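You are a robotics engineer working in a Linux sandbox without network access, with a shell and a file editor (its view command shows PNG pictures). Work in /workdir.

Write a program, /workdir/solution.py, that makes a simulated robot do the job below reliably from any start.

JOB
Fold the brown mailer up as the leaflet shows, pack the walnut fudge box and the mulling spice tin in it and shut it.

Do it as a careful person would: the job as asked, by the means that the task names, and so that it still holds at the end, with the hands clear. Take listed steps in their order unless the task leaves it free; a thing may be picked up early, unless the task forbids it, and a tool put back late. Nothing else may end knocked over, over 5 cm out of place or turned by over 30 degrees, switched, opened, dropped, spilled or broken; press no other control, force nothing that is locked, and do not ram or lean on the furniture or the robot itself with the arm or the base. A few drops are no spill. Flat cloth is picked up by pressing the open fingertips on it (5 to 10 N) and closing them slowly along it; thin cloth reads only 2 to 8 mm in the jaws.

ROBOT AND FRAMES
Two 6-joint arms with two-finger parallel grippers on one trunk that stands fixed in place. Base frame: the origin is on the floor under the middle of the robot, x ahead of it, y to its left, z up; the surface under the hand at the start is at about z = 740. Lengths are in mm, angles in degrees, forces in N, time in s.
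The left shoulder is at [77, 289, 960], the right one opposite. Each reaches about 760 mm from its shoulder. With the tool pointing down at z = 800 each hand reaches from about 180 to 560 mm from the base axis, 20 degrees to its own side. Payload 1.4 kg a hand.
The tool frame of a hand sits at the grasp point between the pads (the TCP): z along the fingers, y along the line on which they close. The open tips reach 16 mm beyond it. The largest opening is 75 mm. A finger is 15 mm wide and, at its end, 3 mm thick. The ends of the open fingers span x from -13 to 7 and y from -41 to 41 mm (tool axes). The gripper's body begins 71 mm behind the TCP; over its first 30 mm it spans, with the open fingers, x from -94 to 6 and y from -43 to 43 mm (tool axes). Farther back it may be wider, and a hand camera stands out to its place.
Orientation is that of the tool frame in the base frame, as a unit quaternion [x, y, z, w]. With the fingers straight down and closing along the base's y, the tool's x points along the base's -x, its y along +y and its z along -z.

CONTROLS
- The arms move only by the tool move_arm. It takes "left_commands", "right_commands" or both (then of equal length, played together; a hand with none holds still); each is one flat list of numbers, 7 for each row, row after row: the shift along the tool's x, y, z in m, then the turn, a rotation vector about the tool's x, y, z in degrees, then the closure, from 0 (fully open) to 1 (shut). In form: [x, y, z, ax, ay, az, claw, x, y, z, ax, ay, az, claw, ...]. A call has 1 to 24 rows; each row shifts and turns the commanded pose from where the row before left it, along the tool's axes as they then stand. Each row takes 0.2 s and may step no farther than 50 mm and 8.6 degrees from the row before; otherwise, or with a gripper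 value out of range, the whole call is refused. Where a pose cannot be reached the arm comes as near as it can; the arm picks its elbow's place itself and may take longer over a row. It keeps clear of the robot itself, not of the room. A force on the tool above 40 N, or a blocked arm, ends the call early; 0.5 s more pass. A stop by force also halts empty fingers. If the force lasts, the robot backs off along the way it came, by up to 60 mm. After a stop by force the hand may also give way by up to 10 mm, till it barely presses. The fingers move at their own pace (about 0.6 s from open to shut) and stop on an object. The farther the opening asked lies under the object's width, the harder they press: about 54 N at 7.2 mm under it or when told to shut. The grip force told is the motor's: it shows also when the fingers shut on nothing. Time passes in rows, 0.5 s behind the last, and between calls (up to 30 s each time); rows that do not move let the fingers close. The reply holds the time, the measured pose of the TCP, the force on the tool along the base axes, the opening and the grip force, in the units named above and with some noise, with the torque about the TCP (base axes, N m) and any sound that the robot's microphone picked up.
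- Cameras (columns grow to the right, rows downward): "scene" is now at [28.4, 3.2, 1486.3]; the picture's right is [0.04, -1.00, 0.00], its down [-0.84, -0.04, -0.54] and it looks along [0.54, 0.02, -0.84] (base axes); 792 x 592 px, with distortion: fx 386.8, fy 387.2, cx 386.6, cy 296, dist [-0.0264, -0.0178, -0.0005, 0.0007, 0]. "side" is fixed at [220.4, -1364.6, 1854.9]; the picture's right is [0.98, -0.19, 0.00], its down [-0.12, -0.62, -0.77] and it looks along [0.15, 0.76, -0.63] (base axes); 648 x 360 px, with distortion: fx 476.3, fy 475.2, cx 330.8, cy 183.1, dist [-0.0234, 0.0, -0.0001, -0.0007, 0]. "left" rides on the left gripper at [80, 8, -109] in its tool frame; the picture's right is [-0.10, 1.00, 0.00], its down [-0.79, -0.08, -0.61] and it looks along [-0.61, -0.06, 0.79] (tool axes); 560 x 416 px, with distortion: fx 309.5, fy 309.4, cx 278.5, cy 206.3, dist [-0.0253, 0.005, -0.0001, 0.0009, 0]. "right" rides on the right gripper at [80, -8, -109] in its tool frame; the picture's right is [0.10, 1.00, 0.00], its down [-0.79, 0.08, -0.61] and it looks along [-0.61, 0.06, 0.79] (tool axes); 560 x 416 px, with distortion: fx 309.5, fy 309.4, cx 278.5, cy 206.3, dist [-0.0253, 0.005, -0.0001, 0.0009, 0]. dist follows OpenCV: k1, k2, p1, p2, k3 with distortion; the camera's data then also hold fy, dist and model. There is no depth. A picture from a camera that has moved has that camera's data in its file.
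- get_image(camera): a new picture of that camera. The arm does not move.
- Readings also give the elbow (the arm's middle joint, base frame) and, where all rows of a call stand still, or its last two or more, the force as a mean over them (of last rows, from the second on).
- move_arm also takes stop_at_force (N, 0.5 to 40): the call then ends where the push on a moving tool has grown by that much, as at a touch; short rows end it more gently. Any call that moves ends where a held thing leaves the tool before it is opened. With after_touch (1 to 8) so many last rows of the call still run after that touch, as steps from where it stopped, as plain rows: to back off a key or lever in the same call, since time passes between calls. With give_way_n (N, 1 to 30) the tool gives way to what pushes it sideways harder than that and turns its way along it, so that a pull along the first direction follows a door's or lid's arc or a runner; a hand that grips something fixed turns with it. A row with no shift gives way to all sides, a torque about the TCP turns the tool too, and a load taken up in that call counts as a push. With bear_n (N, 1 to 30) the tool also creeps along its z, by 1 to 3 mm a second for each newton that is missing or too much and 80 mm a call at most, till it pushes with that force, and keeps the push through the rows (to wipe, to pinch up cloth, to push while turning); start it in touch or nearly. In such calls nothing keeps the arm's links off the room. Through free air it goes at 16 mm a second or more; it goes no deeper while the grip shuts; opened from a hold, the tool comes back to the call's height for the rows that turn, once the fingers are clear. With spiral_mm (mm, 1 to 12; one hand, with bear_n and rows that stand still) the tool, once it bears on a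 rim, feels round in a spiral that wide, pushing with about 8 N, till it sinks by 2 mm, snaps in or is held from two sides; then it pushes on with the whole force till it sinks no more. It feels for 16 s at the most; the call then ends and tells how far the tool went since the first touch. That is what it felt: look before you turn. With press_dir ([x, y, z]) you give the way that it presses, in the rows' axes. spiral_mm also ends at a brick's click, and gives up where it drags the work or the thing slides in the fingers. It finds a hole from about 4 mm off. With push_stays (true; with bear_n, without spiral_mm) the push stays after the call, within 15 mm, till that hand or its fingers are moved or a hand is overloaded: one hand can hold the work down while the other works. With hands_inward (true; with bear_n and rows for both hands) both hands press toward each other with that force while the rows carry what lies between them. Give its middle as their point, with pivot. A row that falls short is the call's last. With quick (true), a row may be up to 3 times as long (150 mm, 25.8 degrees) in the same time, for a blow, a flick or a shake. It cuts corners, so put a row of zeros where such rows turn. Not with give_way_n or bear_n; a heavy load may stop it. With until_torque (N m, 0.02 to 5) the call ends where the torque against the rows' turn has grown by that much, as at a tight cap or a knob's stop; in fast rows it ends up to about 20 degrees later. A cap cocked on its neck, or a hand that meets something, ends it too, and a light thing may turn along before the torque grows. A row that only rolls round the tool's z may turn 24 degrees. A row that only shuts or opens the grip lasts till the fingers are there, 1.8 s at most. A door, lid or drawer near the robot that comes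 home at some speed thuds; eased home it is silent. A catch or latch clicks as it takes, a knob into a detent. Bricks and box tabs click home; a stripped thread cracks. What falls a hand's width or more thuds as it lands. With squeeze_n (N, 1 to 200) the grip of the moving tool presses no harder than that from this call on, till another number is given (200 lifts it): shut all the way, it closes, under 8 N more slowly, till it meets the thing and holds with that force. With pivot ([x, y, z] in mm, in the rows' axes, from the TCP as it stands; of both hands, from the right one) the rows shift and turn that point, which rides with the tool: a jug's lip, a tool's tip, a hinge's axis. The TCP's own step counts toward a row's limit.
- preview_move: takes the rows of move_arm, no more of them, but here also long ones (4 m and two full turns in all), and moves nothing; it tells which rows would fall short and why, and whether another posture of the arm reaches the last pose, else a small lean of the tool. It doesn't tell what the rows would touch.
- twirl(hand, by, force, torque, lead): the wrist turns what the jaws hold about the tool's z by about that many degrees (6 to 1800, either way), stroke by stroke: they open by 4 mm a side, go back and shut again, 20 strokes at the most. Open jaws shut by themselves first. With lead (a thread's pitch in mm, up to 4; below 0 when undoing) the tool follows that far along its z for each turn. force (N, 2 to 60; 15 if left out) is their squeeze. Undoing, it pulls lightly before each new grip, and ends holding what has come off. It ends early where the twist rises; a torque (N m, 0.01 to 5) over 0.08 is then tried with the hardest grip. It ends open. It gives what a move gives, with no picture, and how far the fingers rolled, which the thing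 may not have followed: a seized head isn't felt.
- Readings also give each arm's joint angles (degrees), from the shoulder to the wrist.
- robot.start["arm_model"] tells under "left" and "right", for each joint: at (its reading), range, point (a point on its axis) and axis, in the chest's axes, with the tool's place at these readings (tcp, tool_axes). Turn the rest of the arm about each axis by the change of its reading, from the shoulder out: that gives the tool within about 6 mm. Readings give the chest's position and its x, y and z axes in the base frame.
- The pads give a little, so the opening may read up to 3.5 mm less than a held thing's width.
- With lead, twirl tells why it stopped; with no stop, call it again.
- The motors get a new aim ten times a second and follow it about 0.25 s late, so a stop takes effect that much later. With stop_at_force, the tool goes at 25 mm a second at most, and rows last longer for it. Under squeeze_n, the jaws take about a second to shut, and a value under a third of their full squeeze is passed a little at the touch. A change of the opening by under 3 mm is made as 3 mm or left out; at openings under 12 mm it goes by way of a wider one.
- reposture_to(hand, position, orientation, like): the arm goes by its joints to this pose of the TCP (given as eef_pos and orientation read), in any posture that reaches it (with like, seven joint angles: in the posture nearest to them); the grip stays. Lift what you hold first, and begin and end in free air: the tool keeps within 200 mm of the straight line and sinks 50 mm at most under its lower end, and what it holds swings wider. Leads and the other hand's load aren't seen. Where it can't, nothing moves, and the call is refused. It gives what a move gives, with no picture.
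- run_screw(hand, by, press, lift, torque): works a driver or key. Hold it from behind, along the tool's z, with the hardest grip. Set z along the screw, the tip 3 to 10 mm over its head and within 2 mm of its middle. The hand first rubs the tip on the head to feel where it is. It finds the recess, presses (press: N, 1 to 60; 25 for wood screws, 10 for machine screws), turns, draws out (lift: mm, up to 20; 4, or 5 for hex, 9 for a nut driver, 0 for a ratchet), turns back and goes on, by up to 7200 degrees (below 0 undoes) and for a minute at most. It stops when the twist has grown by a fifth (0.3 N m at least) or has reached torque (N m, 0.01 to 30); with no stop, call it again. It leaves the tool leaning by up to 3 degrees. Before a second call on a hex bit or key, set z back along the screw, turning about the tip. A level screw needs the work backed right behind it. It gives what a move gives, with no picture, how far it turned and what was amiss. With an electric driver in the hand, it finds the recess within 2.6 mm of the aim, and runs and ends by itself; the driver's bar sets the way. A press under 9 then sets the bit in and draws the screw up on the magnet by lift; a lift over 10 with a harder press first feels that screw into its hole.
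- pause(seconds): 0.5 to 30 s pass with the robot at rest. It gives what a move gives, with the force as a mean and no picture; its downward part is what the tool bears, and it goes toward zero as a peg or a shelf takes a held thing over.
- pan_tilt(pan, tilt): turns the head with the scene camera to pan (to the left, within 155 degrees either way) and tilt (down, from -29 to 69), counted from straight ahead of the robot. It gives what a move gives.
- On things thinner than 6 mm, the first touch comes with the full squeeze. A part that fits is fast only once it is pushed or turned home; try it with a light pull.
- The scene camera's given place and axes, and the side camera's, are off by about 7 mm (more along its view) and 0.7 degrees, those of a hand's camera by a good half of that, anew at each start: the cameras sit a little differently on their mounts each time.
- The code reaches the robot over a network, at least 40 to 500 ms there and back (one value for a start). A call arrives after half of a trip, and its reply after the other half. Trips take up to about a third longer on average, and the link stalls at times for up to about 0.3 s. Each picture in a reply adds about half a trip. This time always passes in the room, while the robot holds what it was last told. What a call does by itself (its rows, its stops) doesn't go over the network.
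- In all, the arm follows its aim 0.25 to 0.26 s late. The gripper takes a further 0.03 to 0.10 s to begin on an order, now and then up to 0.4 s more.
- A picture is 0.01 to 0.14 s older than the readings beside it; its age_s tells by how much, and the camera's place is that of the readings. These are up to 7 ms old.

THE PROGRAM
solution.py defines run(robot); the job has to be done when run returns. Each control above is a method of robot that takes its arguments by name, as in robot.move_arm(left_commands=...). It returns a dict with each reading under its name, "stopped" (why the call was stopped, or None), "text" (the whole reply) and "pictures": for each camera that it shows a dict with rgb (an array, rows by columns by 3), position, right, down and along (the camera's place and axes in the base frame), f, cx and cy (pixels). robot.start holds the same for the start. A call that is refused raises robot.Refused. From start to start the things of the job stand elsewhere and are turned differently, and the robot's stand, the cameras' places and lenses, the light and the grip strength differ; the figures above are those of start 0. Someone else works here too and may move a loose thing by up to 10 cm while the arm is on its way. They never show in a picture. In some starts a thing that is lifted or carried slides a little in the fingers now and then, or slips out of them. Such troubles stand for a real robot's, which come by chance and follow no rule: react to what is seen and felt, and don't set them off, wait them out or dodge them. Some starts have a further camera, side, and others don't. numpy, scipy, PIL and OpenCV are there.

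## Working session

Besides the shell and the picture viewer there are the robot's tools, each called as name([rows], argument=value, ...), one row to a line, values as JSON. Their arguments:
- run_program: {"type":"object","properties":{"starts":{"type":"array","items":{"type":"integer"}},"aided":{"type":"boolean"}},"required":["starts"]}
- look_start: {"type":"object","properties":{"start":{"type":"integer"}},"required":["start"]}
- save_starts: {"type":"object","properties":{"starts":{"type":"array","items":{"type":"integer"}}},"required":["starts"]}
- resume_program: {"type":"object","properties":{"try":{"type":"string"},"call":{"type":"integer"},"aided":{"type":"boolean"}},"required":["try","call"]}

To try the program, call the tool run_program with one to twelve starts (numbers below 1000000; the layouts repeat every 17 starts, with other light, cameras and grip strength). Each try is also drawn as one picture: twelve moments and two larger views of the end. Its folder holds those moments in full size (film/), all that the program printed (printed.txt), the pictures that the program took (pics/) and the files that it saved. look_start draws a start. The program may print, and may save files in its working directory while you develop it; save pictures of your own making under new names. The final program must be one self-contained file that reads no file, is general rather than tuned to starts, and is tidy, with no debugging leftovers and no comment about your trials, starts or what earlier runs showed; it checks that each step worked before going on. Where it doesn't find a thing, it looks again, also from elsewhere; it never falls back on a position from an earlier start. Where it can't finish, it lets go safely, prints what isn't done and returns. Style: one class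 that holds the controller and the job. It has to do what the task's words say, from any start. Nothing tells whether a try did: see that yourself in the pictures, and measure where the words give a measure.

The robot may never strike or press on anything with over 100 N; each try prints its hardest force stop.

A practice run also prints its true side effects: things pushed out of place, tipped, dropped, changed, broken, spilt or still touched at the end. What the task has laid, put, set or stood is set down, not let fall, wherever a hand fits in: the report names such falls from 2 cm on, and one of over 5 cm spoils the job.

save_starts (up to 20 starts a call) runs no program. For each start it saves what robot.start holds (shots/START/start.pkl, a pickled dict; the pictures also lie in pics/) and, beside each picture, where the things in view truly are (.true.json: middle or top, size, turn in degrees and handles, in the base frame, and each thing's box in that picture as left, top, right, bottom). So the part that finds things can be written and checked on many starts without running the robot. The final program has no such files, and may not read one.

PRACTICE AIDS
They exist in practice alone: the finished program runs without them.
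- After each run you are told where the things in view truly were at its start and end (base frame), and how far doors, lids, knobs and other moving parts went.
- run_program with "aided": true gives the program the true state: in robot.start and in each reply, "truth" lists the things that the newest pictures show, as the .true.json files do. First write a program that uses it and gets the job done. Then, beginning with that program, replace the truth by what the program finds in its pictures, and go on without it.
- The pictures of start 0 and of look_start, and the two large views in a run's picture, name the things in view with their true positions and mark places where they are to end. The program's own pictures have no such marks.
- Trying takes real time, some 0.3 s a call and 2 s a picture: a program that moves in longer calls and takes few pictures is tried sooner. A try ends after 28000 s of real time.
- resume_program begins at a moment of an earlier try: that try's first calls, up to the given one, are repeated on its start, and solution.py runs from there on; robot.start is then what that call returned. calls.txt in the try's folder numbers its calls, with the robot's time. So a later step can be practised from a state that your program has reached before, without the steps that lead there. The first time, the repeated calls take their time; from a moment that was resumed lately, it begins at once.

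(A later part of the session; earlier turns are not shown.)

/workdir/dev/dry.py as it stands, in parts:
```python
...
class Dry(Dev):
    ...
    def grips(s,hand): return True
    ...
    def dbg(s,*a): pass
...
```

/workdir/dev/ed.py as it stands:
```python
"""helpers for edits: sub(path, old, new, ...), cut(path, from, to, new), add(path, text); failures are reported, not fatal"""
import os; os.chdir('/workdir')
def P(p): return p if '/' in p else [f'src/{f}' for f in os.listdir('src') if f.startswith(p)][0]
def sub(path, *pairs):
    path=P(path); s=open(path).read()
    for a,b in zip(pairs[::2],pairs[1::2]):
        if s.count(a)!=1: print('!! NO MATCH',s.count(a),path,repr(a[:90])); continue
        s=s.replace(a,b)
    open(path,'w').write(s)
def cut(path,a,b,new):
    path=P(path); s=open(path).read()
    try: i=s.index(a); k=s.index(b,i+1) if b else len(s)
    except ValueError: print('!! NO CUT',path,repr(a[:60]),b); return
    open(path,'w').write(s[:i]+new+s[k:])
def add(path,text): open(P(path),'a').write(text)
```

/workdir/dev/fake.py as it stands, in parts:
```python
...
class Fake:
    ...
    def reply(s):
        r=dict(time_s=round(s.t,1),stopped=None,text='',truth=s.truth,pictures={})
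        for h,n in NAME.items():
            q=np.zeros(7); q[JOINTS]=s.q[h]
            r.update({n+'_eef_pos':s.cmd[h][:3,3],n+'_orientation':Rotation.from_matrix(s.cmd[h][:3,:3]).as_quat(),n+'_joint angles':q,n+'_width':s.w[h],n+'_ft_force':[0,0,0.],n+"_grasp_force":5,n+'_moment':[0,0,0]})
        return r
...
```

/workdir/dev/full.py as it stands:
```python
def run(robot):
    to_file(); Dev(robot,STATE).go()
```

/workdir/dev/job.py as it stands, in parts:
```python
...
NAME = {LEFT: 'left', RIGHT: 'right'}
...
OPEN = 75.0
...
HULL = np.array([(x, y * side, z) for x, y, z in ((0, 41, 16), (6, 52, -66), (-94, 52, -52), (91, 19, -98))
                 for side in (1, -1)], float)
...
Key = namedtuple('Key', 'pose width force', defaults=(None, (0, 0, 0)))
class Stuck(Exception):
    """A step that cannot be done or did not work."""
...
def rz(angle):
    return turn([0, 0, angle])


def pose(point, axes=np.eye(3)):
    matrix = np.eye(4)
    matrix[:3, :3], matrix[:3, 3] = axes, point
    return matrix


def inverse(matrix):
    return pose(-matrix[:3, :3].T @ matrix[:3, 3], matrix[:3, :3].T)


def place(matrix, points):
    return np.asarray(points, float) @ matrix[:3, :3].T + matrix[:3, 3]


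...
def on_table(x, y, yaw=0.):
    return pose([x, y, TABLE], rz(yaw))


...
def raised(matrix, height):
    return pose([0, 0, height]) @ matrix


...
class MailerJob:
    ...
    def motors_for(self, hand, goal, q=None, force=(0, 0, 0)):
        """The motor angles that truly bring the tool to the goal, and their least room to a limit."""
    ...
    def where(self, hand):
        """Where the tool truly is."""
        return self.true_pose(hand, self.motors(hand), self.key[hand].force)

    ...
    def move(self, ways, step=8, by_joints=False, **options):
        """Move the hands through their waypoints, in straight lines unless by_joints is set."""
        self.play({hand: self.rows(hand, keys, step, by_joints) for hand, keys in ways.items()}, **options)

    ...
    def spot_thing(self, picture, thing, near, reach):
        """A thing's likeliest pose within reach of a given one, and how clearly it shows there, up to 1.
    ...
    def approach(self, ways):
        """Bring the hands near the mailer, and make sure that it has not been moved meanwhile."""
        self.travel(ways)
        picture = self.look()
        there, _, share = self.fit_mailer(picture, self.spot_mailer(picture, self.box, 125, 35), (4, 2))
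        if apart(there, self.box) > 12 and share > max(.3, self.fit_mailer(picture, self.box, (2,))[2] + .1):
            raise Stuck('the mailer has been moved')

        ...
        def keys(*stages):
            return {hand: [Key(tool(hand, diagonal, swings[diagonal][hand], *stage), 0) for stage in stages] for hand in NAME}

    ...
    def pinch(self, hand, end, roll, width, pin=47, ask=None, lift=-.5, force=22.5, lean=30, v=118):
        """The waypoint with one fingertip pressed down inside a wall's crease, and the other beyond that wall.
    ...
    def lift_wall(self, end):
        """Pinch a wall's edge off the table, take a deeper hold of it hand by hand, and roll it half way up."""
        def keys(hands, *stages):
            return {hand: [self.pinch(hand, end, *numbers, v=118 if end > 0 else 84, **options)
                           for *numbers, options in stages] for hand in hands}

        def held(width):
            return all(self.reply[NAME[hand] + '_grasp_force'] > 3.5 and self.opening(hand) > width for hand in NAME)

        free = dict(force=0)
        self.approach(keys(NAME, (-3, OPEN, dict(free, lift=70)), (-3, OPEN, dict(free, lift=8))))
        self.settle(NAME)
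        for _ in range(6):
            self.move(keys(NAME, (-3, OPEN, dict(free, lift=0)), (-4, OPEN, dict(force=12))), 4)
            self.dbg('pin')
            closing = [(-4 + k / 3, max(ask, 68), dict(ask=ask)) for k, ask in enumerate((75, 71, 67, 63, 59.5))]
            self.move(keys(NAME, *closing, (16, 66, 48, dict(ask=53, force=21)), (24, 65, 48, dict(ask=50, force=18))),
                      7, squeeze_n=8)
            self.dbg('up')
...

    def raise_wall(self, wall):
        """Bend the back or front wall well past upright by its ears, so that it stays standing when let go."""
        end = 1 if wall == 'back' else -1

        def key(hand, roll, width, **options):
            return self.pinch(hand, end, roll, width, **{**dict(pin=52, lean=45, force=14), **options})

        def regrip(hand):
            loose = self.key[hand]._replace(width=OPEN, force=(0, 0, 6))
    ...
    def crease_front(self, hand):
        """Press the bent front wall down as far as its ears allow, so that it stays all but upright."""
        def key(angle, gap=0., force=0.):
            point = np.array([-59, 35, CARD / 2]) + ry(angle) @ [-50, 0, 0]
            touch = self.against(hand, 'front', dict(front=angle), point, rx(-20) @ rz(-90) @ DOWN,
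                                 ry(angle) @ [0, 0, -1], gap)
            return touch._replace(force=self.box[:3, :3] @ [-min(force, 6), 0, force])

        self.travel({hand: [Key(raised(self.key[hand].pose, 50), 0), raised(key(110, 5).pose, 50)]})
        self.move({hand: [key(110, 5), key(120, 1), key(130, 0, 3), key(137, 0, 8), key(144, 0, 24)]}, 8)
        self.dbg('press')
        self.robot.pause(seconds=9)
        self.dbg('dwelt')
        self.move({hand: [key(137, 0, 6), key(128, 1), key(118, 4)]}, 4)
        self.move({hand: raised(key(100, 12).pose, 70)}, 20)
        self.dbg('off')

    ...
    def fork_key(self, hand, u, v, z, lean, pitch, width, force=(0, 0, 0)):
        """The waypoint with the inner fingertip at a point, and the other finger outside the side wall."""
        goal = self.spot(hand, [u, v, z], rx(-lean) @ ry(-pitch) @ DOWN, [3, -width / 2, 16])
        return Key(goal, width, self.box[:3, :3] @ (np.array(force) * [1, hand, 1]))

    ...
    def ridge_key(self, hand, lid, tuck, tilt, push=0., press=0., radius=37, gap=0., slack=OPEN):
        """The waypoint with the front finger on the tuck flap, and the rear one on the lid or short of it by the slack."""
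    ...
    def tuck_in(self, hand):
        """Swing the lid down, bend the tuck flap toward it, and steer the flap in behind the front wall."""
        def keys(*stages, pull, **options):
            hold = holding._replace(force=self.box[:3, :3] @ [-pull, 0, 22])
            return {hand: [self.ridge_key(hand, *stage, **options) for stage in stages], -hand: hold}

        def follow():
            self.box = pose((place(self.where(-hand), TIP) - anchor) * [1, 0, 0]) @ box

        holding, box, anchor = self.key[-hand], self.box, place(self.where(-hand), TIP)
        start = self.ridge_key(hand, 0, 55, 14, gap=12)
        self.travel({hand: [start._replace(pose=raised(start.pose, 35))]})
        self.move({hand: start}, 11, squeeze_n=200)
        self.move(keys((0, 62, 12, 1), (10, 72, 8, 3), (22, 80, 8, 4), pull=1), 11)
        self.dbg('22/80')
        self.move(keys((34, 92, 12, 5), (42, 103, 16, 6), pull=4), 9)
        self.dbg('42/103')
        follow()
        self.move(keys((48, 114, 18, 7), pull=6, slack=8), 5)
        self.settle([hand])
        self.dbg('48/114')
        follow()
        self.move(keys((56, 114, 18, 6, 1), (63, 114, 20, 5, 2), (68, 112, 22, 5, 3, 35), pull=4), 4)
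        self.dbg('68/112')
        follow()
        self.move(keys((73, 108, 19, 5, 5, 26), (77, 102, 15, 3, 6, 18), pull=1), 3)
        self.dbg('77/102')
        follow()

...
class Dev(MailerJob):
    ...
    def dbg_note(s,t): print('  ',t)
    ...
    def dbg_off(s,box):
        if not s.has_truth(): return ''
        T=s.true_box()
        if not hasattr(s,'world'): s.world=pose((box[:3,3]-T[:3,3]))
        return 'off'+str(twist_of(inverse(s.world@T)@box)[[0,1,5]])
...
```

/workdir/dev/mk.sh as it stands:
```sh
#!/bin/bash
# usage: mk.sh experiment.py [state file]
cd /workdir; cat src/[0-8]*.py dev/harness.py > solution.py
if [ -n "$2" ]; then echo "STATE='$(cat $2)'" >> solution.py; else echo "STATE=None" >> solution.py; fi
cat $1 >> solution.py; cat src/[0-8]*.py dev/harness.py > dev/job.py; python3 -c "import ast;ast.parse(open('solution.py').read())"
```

```bash
cd /workdir; cut -c1-170 runs/063_start12/log.txt
```

```text
95 above l tip [ 19.9 124.5  25.3] err [-1.   0.1  5.3] rot [-0.1  0.6 -0.1] F [0.1 0.7 1.1] w 0.0 g 46.0
96 bear l tip [ 20.1 123.9  18.4] err [-0.9 -0.5 -1.6] rot [-0.1  0.7 -0.1] F [-0.5  0.8  0.4] w 0.0 g 45.8
 1223.0]
left joints allow a turn about the tool's z of: [120.0, -120.0]
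chest position: [-0.1, -0.2, 960.0]
chest axes: [[1.0, 0.0, 0.0], [0.0, 1.0, 0.0], [0.0, 0.0, 1.0]]
head pan, tilt: [8.1, 59.9]
97 plain l tip [ 20.  123.9  18.4] err [-1.  -0.5 -1.6] rot [-0.1  0.7 -0.1] F [0.  0.3 0.5] w 0.0 g 45.8
98 up l tip [ 19.7 123.8  56.7] err [-1.3 -0.6 -3.3] rot [-0.1  0.8 -0.1] F [ 0.   0.6 -1.5] w 0.0 g 45.7
99 reposture l tip [ 20.6 124.5  59.7] err [-0.3  0.1 -0.3] rot [-0.2  0.3 -0.1] F [ 1.  -0.1 -1. ] w 0.0 g 45.8
198.3
100 up again l tip [ 21.1 123.7  57.9] err [ 0.1 -0.7 -2.1] rot [-0.2  0.3 -0.2] F [ 0.3 -0.1 -0.8] w 0.0 g 46.0
200.3
## lay the blank square
102 true box[325, 165, 5, 0] survey 0.94 off[-0.2 -1.   0.9]
106 slid box[377, -5, 0, 0] | l[62,151,0.4] F[-2,4,4] w0 g46 r[-58,-160,2.0] F[0,2,3] w0 g18
109 true  survey 0.92 off[2.2 1.6 0.7]
== 4: call 110 t=226.6 cpu=2
## raise the back wall
114 pin  | l[124,121,0.1]/[48,121,4.2] F[-4,2,17] w74 g0 r[52,-116,4.3]/[128,-115,-0.0] F[-4,-1,20] w74 g0
115 up box[378, -7, 0, 0] bw=4 | l[106,121,29.4]/[58,121,5.8] F[4,-1,10] w51 g0 r[64,-113,5.6]/[113,-112,28.9] F[0,0,15] w52 g0
117 pin  | l[123,121,-0.1]/[46,121,4.7] F[-5,2,17] w74 g0 r[52,-116,4.9]/[129,-114,-0.0] F[-3,-2,20] w74 g0
118 up bw=32 lbe=9 rbe=8 | l[114,118,32.9]/[58,118,5.5] F[4,0,10] w60 g4 r[61,-114,5.8]/[116,-114,33.0] F[1,0,14] w59 g4
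120 pin box[375, -7, 1, 0] bw=6 lbe=-0 rbe=-0 | l[128,119,0.0]/[51,120,4.4] F[-2,1,17] w74 g0 r[52,-116,4.5]/[129,-115,0.0] F[-6,-2,21] w74 g0
121 up bw=33 lbe=6 rbe=7 | l[114,118,31.6]/[62,118,5.8] F[3,-1,9] w56 g10 r[67,-113,6.0]/[119,-113,31.9] F[3,0,11] w55 g6
  [122] stopped in row 6 (right hand): the held thing left the tool
123 deeper bw=9 lbe=1 rbe=-1 | l[116,120,15.2]/[65,121,3.8] F[2,-1,14] w50 g0 r[68,-115,4.7]/[116,-115,27.8] F[2,1,13] w50 g0
125 pin box[372, -5, -1, 8] | l[125,123,-0.5]/[48,122,4.4] F[-5,2,18] w74 g0 r[64,-117,3.0]/[140,-113,-1.3] F[-4,-2,25] w74 g0
126 up box[371, -6, -1, 0] bw=26 lbe=4 | l[113,123,31.5]/[60,121,5.7] F[4,-2,11] w57 g4 r[68,-112,4.2]/[119,-111,27.0] F[0,0,19] w54 g10
127 deeper lbe=1 | l[119,122,16.0]/[63,122,3.7] F[2,0,13] w54 g15 r[67,-113,4.3]/[118,-113,27.0] F[-1,0,19] w53 g9
128 deeper lid=-2 rlw=-6 | l[119,122,15.9]/[63,122,3.7] F[2,2,13] w54 g15 r[67,-113,3.2]/[122,-112,13.5] F[-2,-4,25] w53 g15
129 top box[369, -7, 1, 0] bw=55 lbe=-7 rbe=-7 | l[107,120,39.8]/[66,121,6.5] F[2,-1,11] w51 g12 r[69,-113,6.1]/[112,-112,40.5] F[-2,-1,16] w52 g12
130 regrip box[375, -4, -1, 0] lbe=9 llw=-6 | l[95,121,2.7]/[48,120,3.1] F[0,1,14] w44 g1 r[68,-114,5.9]/[110,-113,39.7] F[-1,0,15] w52 g12
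131 regrip bw=50 lbe=24 rbe=6 rlw=-13 | l[92,122,2.5]/[48,121,3.2] F[2,1,15] w42 g2 r[56,-111,3.3]/[101,-110,1.9] F[0,-1,17] w43 g1
  [132] stopped in row 11 (right hand): the held thing left the tool
133 over 50 box[374, -6, -1, 0] bw=132 lbe=3 llw=-17 rbe=-2 rlw=-28 | l[58,121,15.6]/[50,121,5.4] F[1,2,16] w11 g2 r[61,-110,4.4]/[70,-110,14.3] F[-7,-2,19] w10 g0
135 loose box[378, -7, 0, 0] bw=70 lbe=10 llw=-6 lid=1 rbe=1 rlw=-15 | l[101,123,47.4]/[46,122,6.2] F[0,0,0] w66 g0 r[56,-112,6.1]/[110,-111,47.2] F[1,1,0] w66 g0
138 true box[378, -11, 0, 0] rlw=-13 survey 0.87 off[2.9 2.5 1. ] back=70
== 5: call 139 t=310.8 cpu=6
## raise the front wall
143 pin  | l[-49,85,4.8]/[-125,83,0.4] F[5,4,26] w74 g0 r[-121,-83,0.7]/[-45,-83,5.1] F[3,-7,26] w74 g0
144 up fw=30 | l[-55,88,1.8]/[-114,87,30.2] F[0,2,26] w63 g5 r[-109,-84,31.7]/[-51,-84,3.8] F[0,-2,23] w62 g6
145 deeper  | l[-55,86,2.2]/[-117,85,15.2] F[0,4,27] w60 g8 r[-109,-84,31.6]/[-51,-84,3.8] F[-1,-2,24] w62 g6
146 deeper  | l[-55,86,2.3]/[-116,85,15.2] F[-2,4,26] w60 g9 r[-112,-78,16.6]/[-53,-76,3.9] F[-1,-2,24] w58 g10
147 top fw=53 | l[-59,86,2.7]/[-108,84,36.5] F[5,2,23] w57 g15 r[-101,-78,38.9]/[-53,-77,4.9] F[-1,2,18] w57 g12
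148 regrip  | l[-50,115,4.2]/[-95,115,3.4] F[-1,0,16] w43 g0 r[-101,-78,38.9]/[-53,-77,4.9] F[0,2,17] w57 g12
149 regrip fw=45 lfe=7 rfe=5 | l[-53,114,4.2]/[-98,114,3.8] F[-1,1,16] w43 g0 r[-93,-114,4.1]/[-48,-112,4.7] F[-2,-1,16] w43 g0
150 over 45 box[376, -11, 0, 0] fw=132 lfe=-6 rfe=-6 | l[-59,115,5.4] F[1,-3,17] w7 g0 r[-53,-112,7.1] F[-3,1,14] w7 g1
151 loose rfe=-2 | l[-59,115,5.7] F[1,-1,16] w7 g1 r[-90,-116,48.8]/[-36,-116,6.8] F[-1,1,1] w66 g0
154 press fw=139 lfe=-12 rfe=-6 | l[-59,114,5.8] F[3,-4,14] w8 g4 r[-32,-45,22.9] F[-7,2,21] w0 g0
155 dwelt  | l[-59,114,5.8] F[3,-4,14] w8 g4 r[-32,-45,22.9] F[-7,2,21] w0 g0
157 off box[356, -17, -7, 0] bw=51 fw=133 lfe=-7 rfe=-2 | l[-58,116,5.8] F[1,-3,16] w7 g0 r[-34,-30,114.2] F[1,-1,-2] w0 g0
158 loose box[360, -14, -8, 0] bw=56 fw=83 lfe=-2 | l[-46,117,5.2]/[-99,109,47.9] F[-1,0,2] w66 g0 r[-40,-40,114.2] F[0,0,-2] w0 g0
161 true  survey 0.86 off[2.7 2.7 0.6] front=81
== 6: call 162 t=378.8 cpu=8
LOG 1:1 2:1 3:1 4:1 5:1 6:1 t 378.8
```

```bash
cd /workdir/dev && cat > p5.py <<'E'
from ed import *
cut('5',"        free = dict(force=0)\n","    def raise_wall(",'''        free, edge = dict(force=0), 118 if end > 0 else 121.5
        self.approach(keys(NAME, *((-4, OPEN, edge - 65, dict(free, lift=lift)) for lift in (70, 10))))
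        for _ in range(6):
            self.move(keys(NAME, *((-4, OPEN, edge - back, dict(free, lift=3)) for back in [65] * 6 + [82] * 3)), 5, bear_n=2)
            left, right = (place(inverse(self.box) @ self.where(hand), [5, -end * hand * -OPEN / 2, 16]) for hand in NAME)
            self.box = self.box @ pose([(left[0] + right[0]) / 2 - end * (edge + .5), 0, 0],
                                       rz(np.degrees((right[0] - left[0]) / (left[1] - right[1]))))
            self.dbg('edge'); self.dbg_note(self.dbg_off(self.box))
            pin = edge - OPEN - 1
            closing = [(-4 + k / 3, ask + 2, pin + k / 2, dict(ask=ask)) for k, ask in enumerate((73, 72, 69, 66))]
            self.move(keys(NAME, (-4, OPEN, pin, dict(free, lift=1)), (-4, OPEN, pin, dict(force=14))), 4)
            self.move(keys(NAME, *closing, (8, 67, pin + 4, dict(ask=62.5)), (16, 66, pin + 5, dict(ask=59, force=22)),
                           (24, 65, pin + 6, dict(ask=55.5, force=20))), 7, squeeze_n=8)
            self.dbg('up')
            for hand in NAME:
                if held(50):
                    self.move(keys([hand], (24, 68, 50, dict(ask=70, force=6)), (20, 68, 51, dict(force=3)),
                                   (11, 66, 52, dict(force=8)), *[(11, 60, 53, dict(ask=53, force=17))] * 4), 6, squeeze_n=12)
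                    self.dbg('deeper')
            if held(50):
                self.move(keys(NAME, (38 if end > 0 else 33, 57, 54, dict(ask=49, force=16, lean=38))), 7, squeeze_n=16)
                self.dbg('top')
                if held(46):
                    return
            self.move(keys(NAME, (16, 62, 52, dict(ask=55, force=10)), (14, OPEN, 50, dict(free, lift=0)),
                           (10, OPEN, 52, dict(free, lift=7)), (-4, OPEN, edge - 65, dict(free, lift=8))), 9, squeeze_n=8)
        raise Stuck('a wall does not come off the table')

''')
sub('5',"-end * hand * -OPEN / 2","end * hand * OPEN / 2",
"@ [-50, 0, 0]","@ [-54, 0, 0]","[-min(force, 6), 0, force]","[-min(force, 8), 0, force]","key(144, 0, 24)","key(143, 0, 19)",
"""        self.move({hand: [key(137, 0, 6), key(128, 1), key(118, 4)]}, 4)
        self.move({hand: raised(key(100, 12).pose, 70)}, 20)
""","""        pressed = self.where(hand)
        self.move({hand: [Key(pressed, force=(0, 0, 4)), pressed @ pose([0, 0, -15])]}, 4)
        self.dbg('eased')
        self.move({hand: pressed @ pose([0, 0, -95])}, 20)
""",
'''        """Pinch a wall's edge off the table, take a deeper hold of it hand by hand, and roll it half way up."""''',
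'''        """Pinch a wall's edge off the table, take a deeper hold of it hand by hand, and roll it half way up.

        First the outer fingers draw the blank a little way by that edge, which tells just where it is."""''')
E
python3 p5.py; cd ..; dev/mk.sh dev/full.py; cd dev; timeout 200 python3 dry.py 4 2>&1 | tail -5 | cut -c1-200; python3 - <<'E'
import sys; sys.path.insert(0,'.')
from fake import *
j=Fake(4).k; j.box=on_table(380,0)
for end in (1,-1):
  for hand in NAME:
    k=j.pinch(hand,end,-4,OPEN,45); print(end,hand,place(inverse(j.box)@k.pose,[5,end*hand*OPEN/2,16]))
E
```

```text
4 | survey 0.99  | survey 0.99  | clear the way: the walnut fudge box is not where it was | survey 0.99  | survey 0.99  | raise the back wall: the fingers do not get under the ears | survey 0.99  | ra
1 1 [121.  118.   -2.8]
1 -1 [ 121.  -118.    -2.8]
-1 1 [-121.   118.    -2.8]
-1 -1 [-121.  -118.    -2.8]
```

```bash
cd /workdir/dev && cut -c1-260 dry.py
```

```text
"""dry run of the whole flow on a fake robot whose world follows the plan: python3 dry.py N [first step] [-v]"""
from fake import *
import io,contextlib
def side(h): return side_folds(h,90,90,90)
AFTER={5:{('back',0):66},6:{('front',0):85},7:{('back ear',1):88,('front ear',1):88},8:{('back ear',-1):88,('front ear',-1):88,('back',0):60},9:{**side(-1),('back',0):89,('front',0):89},10:side(1),13:{('tuck',0):50,('wing',1):94},14:{('wing',-1):94},15:{('lid'
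class World(Fake):
    def __init__(s,n):
        Fake.__init__(s,n); s.folds={}; T={t['name']:t for t in s.truth}; s.things={h:on_table(*T[t.name]['centre'][:2],T[t.name]['yaw']) for h,t in THINGS.items()}; s.start.pop('truth'); s.truth=None; s.low=1e9
    def pan_tilt(s,pan,tilt): return s.reply()
    def get_image(s,camera):
        p=dict(s.start['pictures'][camera]); h={'left':1,'right':-1}.get(camera)
        if h:
            C=s.k.true_pose(h,s.q[h])@s.k.mount[h]; p.update(position=C[:3,3],right=C[:3,0],down=C[:3,1],along=C[:3,2])
        C=s.k.given_pose(p); im=np.zeros_like(p['rgb']); im[:]=(150,155,135); faces=[]
        for k,F in panel_frames(s.folds).items():
            o=panel_corners(*k)
            for z in (0,3) if F[2,2]<.99 else (3,): faces.append((place(s.B@F,np.c_[o,o[:,0]*0+z]),np.array([205,165,110])*(.45+.55*abs(F[:3,2]@unit([.2,.3,.9]))),0))
        for hh,t in THINGS.items(): faces.append((place(s.things[hh],np.array([[-1,-1,1],[-1,1,1],[1,1,1],[1,-1,1]])*[t.length/2,t.width/2,t.level]),(200,200,185) if hh>0 else (170,30,30),-30*(s.folds.get(('lid',0),0)<45)))
        for o,col,b in sorted(faces,key=lambda f:-np.linalg.norm(f[0].mean(0)-C[:3,3])-f[2]):
            o=np.vstack([a+(b-a)*np.linspace(0,1,8)[:,None] for a,b in zip(o,np.roll(o,-1,0))])
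            cv2.fillPoly(im,[(s.k.project(p,o,C).clip(-3e3,3e3)*16).astype(np.int32)],tuple(int(c) for c in col),cv2.LINE_AA,4)
        if h:
            for n,pt in hand_parts(s.w[h])[:10]: cv2.fillConvexPoly(im,cv2.convexHull((s.k.project(p,pt,s.k.mount[h])*16).astype(np.int32)),(50,50,50),cv2.LINE_AA,4)
        p['rgb']=im; s.last=im; return dict(pictures={camera:p},text='',stopped=None)
class Dry(Dev):
    def holds(s,hand): return True
    def grips(s,hand): return True
    def opening(s,hand): return 55 if s.done in(4,5) else Dev.opening(s,hand)
    done=-1
    def dbg(s,*a): pass
    def mark(s,name): print('  t',round(W.t),'cpu',round(time.process_time()))
    def calibrate(s,hand):
        if '-c' in sys.argv: return Dev.calibrate(s,hand)
        s.miss[hand]=1
    def set_down(s,goals):
        Dev.set_down(s,goals)
        for h,g in goals.items(): W.things[h]=on_table(g[0,3],g[1,3])
    def look(s,hand=None):
        if s.done in(6,7,8,9) and s.key[1].width+s.key[-1].width==0 or s.done in (6,): W.B=s.box
        return MailerJob.look(s,hand)
    def attempt(s,name,action,check):
        def act():
            action(); W.B=s.box if s.done>2 else W.B; W.folds.update(AFTER.get(s.done+1,{}))
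            if s.done+1 in(11,12): h=1 if s.done==10 else -1; W.things[h]=s.box@pose([12,0,s.shelf(h)],rz(90))
        Dev.attempt(s,name,act,check)
if __name__=='__main__':
    import os; os.chdir('/workdir/tmp')
    for n in eval(sys.argv[1]) if ',' in sys.argv[1] or '(' in sys.argv[1] else [int(sys.argv[1])]:
        W=World(n); j=Dry(W); out=io.StringIO()
        with contextlib.redirect_stdout(sys.stdout if '-v' in sys.argv else out):
            j.park(); j.find_blank(); j.done=0; j.log=[]; j.go()
        L=out.getvalue().split('\n'); print(n,*[l for l in L if l and not l.startswith(('  ','##'))],'sim',round(W.t),sep=' | ')
```

```bash
cd /workdir/dev && cat > p6.py <<'E'
from ed import *
sub('dev/dry.py',"""    def grips(s,hand): return True
    def opening(s,hand): return 55 if s.done in(4,5) else Dev.opening(s,hand)
""","""    def spot_thing(s,p,t,near,reach): return (near,1) if np.linalg.norm((p['pose']-near)[:3,3])<260 else Dev.spot_thing(s,p,t,near,reach)
    def show(s,*a): pass
    def dbg_off(s,*a): return ''
""","    def dbg(s,*a): pass\n","""    def dbg(s,tag,*a):
        s.heard='click'
        if tag in('up','deeper','top'): s.reply.update(left_width=56,right_width=56,left_grasp_force=9,right_grasp_force=9)
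""","13:{('tuck',0):50,('wing',1):94},14:{('wing',-1):94},15:","14:{('tuck',0):50,('wing',1):94},15:{('wing',-1):94},16:",
"if s.done+1 in(11,12): h=1 if s.done==10 else -1","if s.done+1 in(12,13): h=1 if s.done==11 else -1")
E
python3 p6.py; (timeout 280 python3 dry.py 4,15,12 2>&1 | sed 's/| survey [0-9.]* [^|]*//g' | cut -c1-300) & (timeout 280 python3 dry.py 0,8,11 2>&1 | sed 's/| survey [0-9.]* [^|]*//g' | cut -c1-300); wait
```

```text
4 | LOG 1:1 2:1 3:1 4:1 5:1 6:1 7:1 8:1 9:1 10:1 11:1 12:1 13:1 14:1 15:1 16:1 t 562.9 | LOG  done 16 t 562.9 | sim | 563
15 | LOG 1:1 2:1 3:1 4:1 5:1 6:1 7:1 8:1 9:1 10:1 11:1 12:1 13:1 14:1 15:1 16:1 t 566.2 | LOG  done 16 t 566.2 | sim | 566
12 | LOG 1:1 2:1 3:1 4:1 5:1 6:1 7:1 8:1 9:1 10:1 11:1 12:1 13:1 14:1 15:1 16:1 t 567.8 | LOG  done 16 t 567.8 | sim | 568
0 | LOG 1:1 2:1 3:1 4:1 5:1 6:1 7:1 8:1 9:1 10:1 11:1 12:1 13:1 14:1 15:1 16:1 t 554.5 | LOG  done 16 t 554.5 | sim | 554
8 | LOG 1:1 2:1 3:1 4:1 5:1 6:1 7:1 8:1 9:1 10:1 11:1 12:1 13:1 14:1 15:1 16:1 t 564.6 | LOG  done 16 t 564.6 | sim | 565
11 | LOG 1:1 2:1 3:1 4:2 5:1 6:1 7:1 8:1 9:1 10:1 11:1 12:1 13:1 14:1 15:1 16:1 t 577.9 | LOG 4:2 done 16 t 577.9 | sim | 578
```

```bash
cd /workdir/dev && cat > p7.py <<'E'
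from ed import *
sub('7',"""            return {hand: [self.ridge_key(hand, *stage, **options) for stage in stages], -hand: hold}
""","""            way = [self.ridge_key(hand, max(lid, ajar - tuck / 12), tuck, *rest, **options) for lid, tuck, *rest in stages]
            return {hand: way, -hand: hold}
""","""        start = self.ridge_key(hand, 0, 55, 14, gap=12)
""","""        ajar = min(self.folds['lid', 0], 55)
        start = self.ridge_key(hand, ajar, 55, 14, gap=12)
""")
E
python3 p7.py; cd ..; dev/mk.sh dev/full.py; cd dev; python3 - <<'E'
import sys; sys.path.insert(0,'.')
from fake import *
j=Fake(4).k
for x in (345,400,420):
  j.box=on_table(x,0); h=1
  r=lambda ks:[round(j.motors_for(h,k.pose)[1]) for k in ks]; m=lambda ks:round(min(place(k.pose,HULL)[:,0].min() for k in ks))
  K=[j.fork_key(h,0,175,z,55,25,OPEN) for z in (160,95)]+[j.fork_key(h,0,v,z,55,25,OPEN) for v,z in ((140,73),(107,73),(90,92))]
  print(x,'sprung',r(K),round(min(place(k.pose,HULL)[:,2].min() for k in K)),end=' ')
  for end in (1,-1):
    K=[j.pinch(h,end,20,OPEN,pin=52,lean=45,force=0,lift=l,v=v) for l,v in((80,215),(15,215),(6,118))]; print('entry',r(K),m(K),end=' ')
  print('over',r([j.pinch(h,1,a,11,pin=52,lean=45) for a in(50,46,42,38)]))
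E
cp -r ../src ../src_064
```

```text
345 sprung [31, 27, 24, 23, 22] 749 entry [26, 26, 45] 344 entry [25, 25, 39] 219 over [4, 13, 21, 23]
400 sprung [35, 35, 37, 36, 36] 749 entry [26, 26, 44] 399 entry [25, 26, 39] 274 over [18, 26, 34, 36]
420 sprung [35, 35, 39, 41, 41] 749 entry [26, 26, 43] 419 entry [23, 26, 40] 294 over [23, 30, 38, 41]
```

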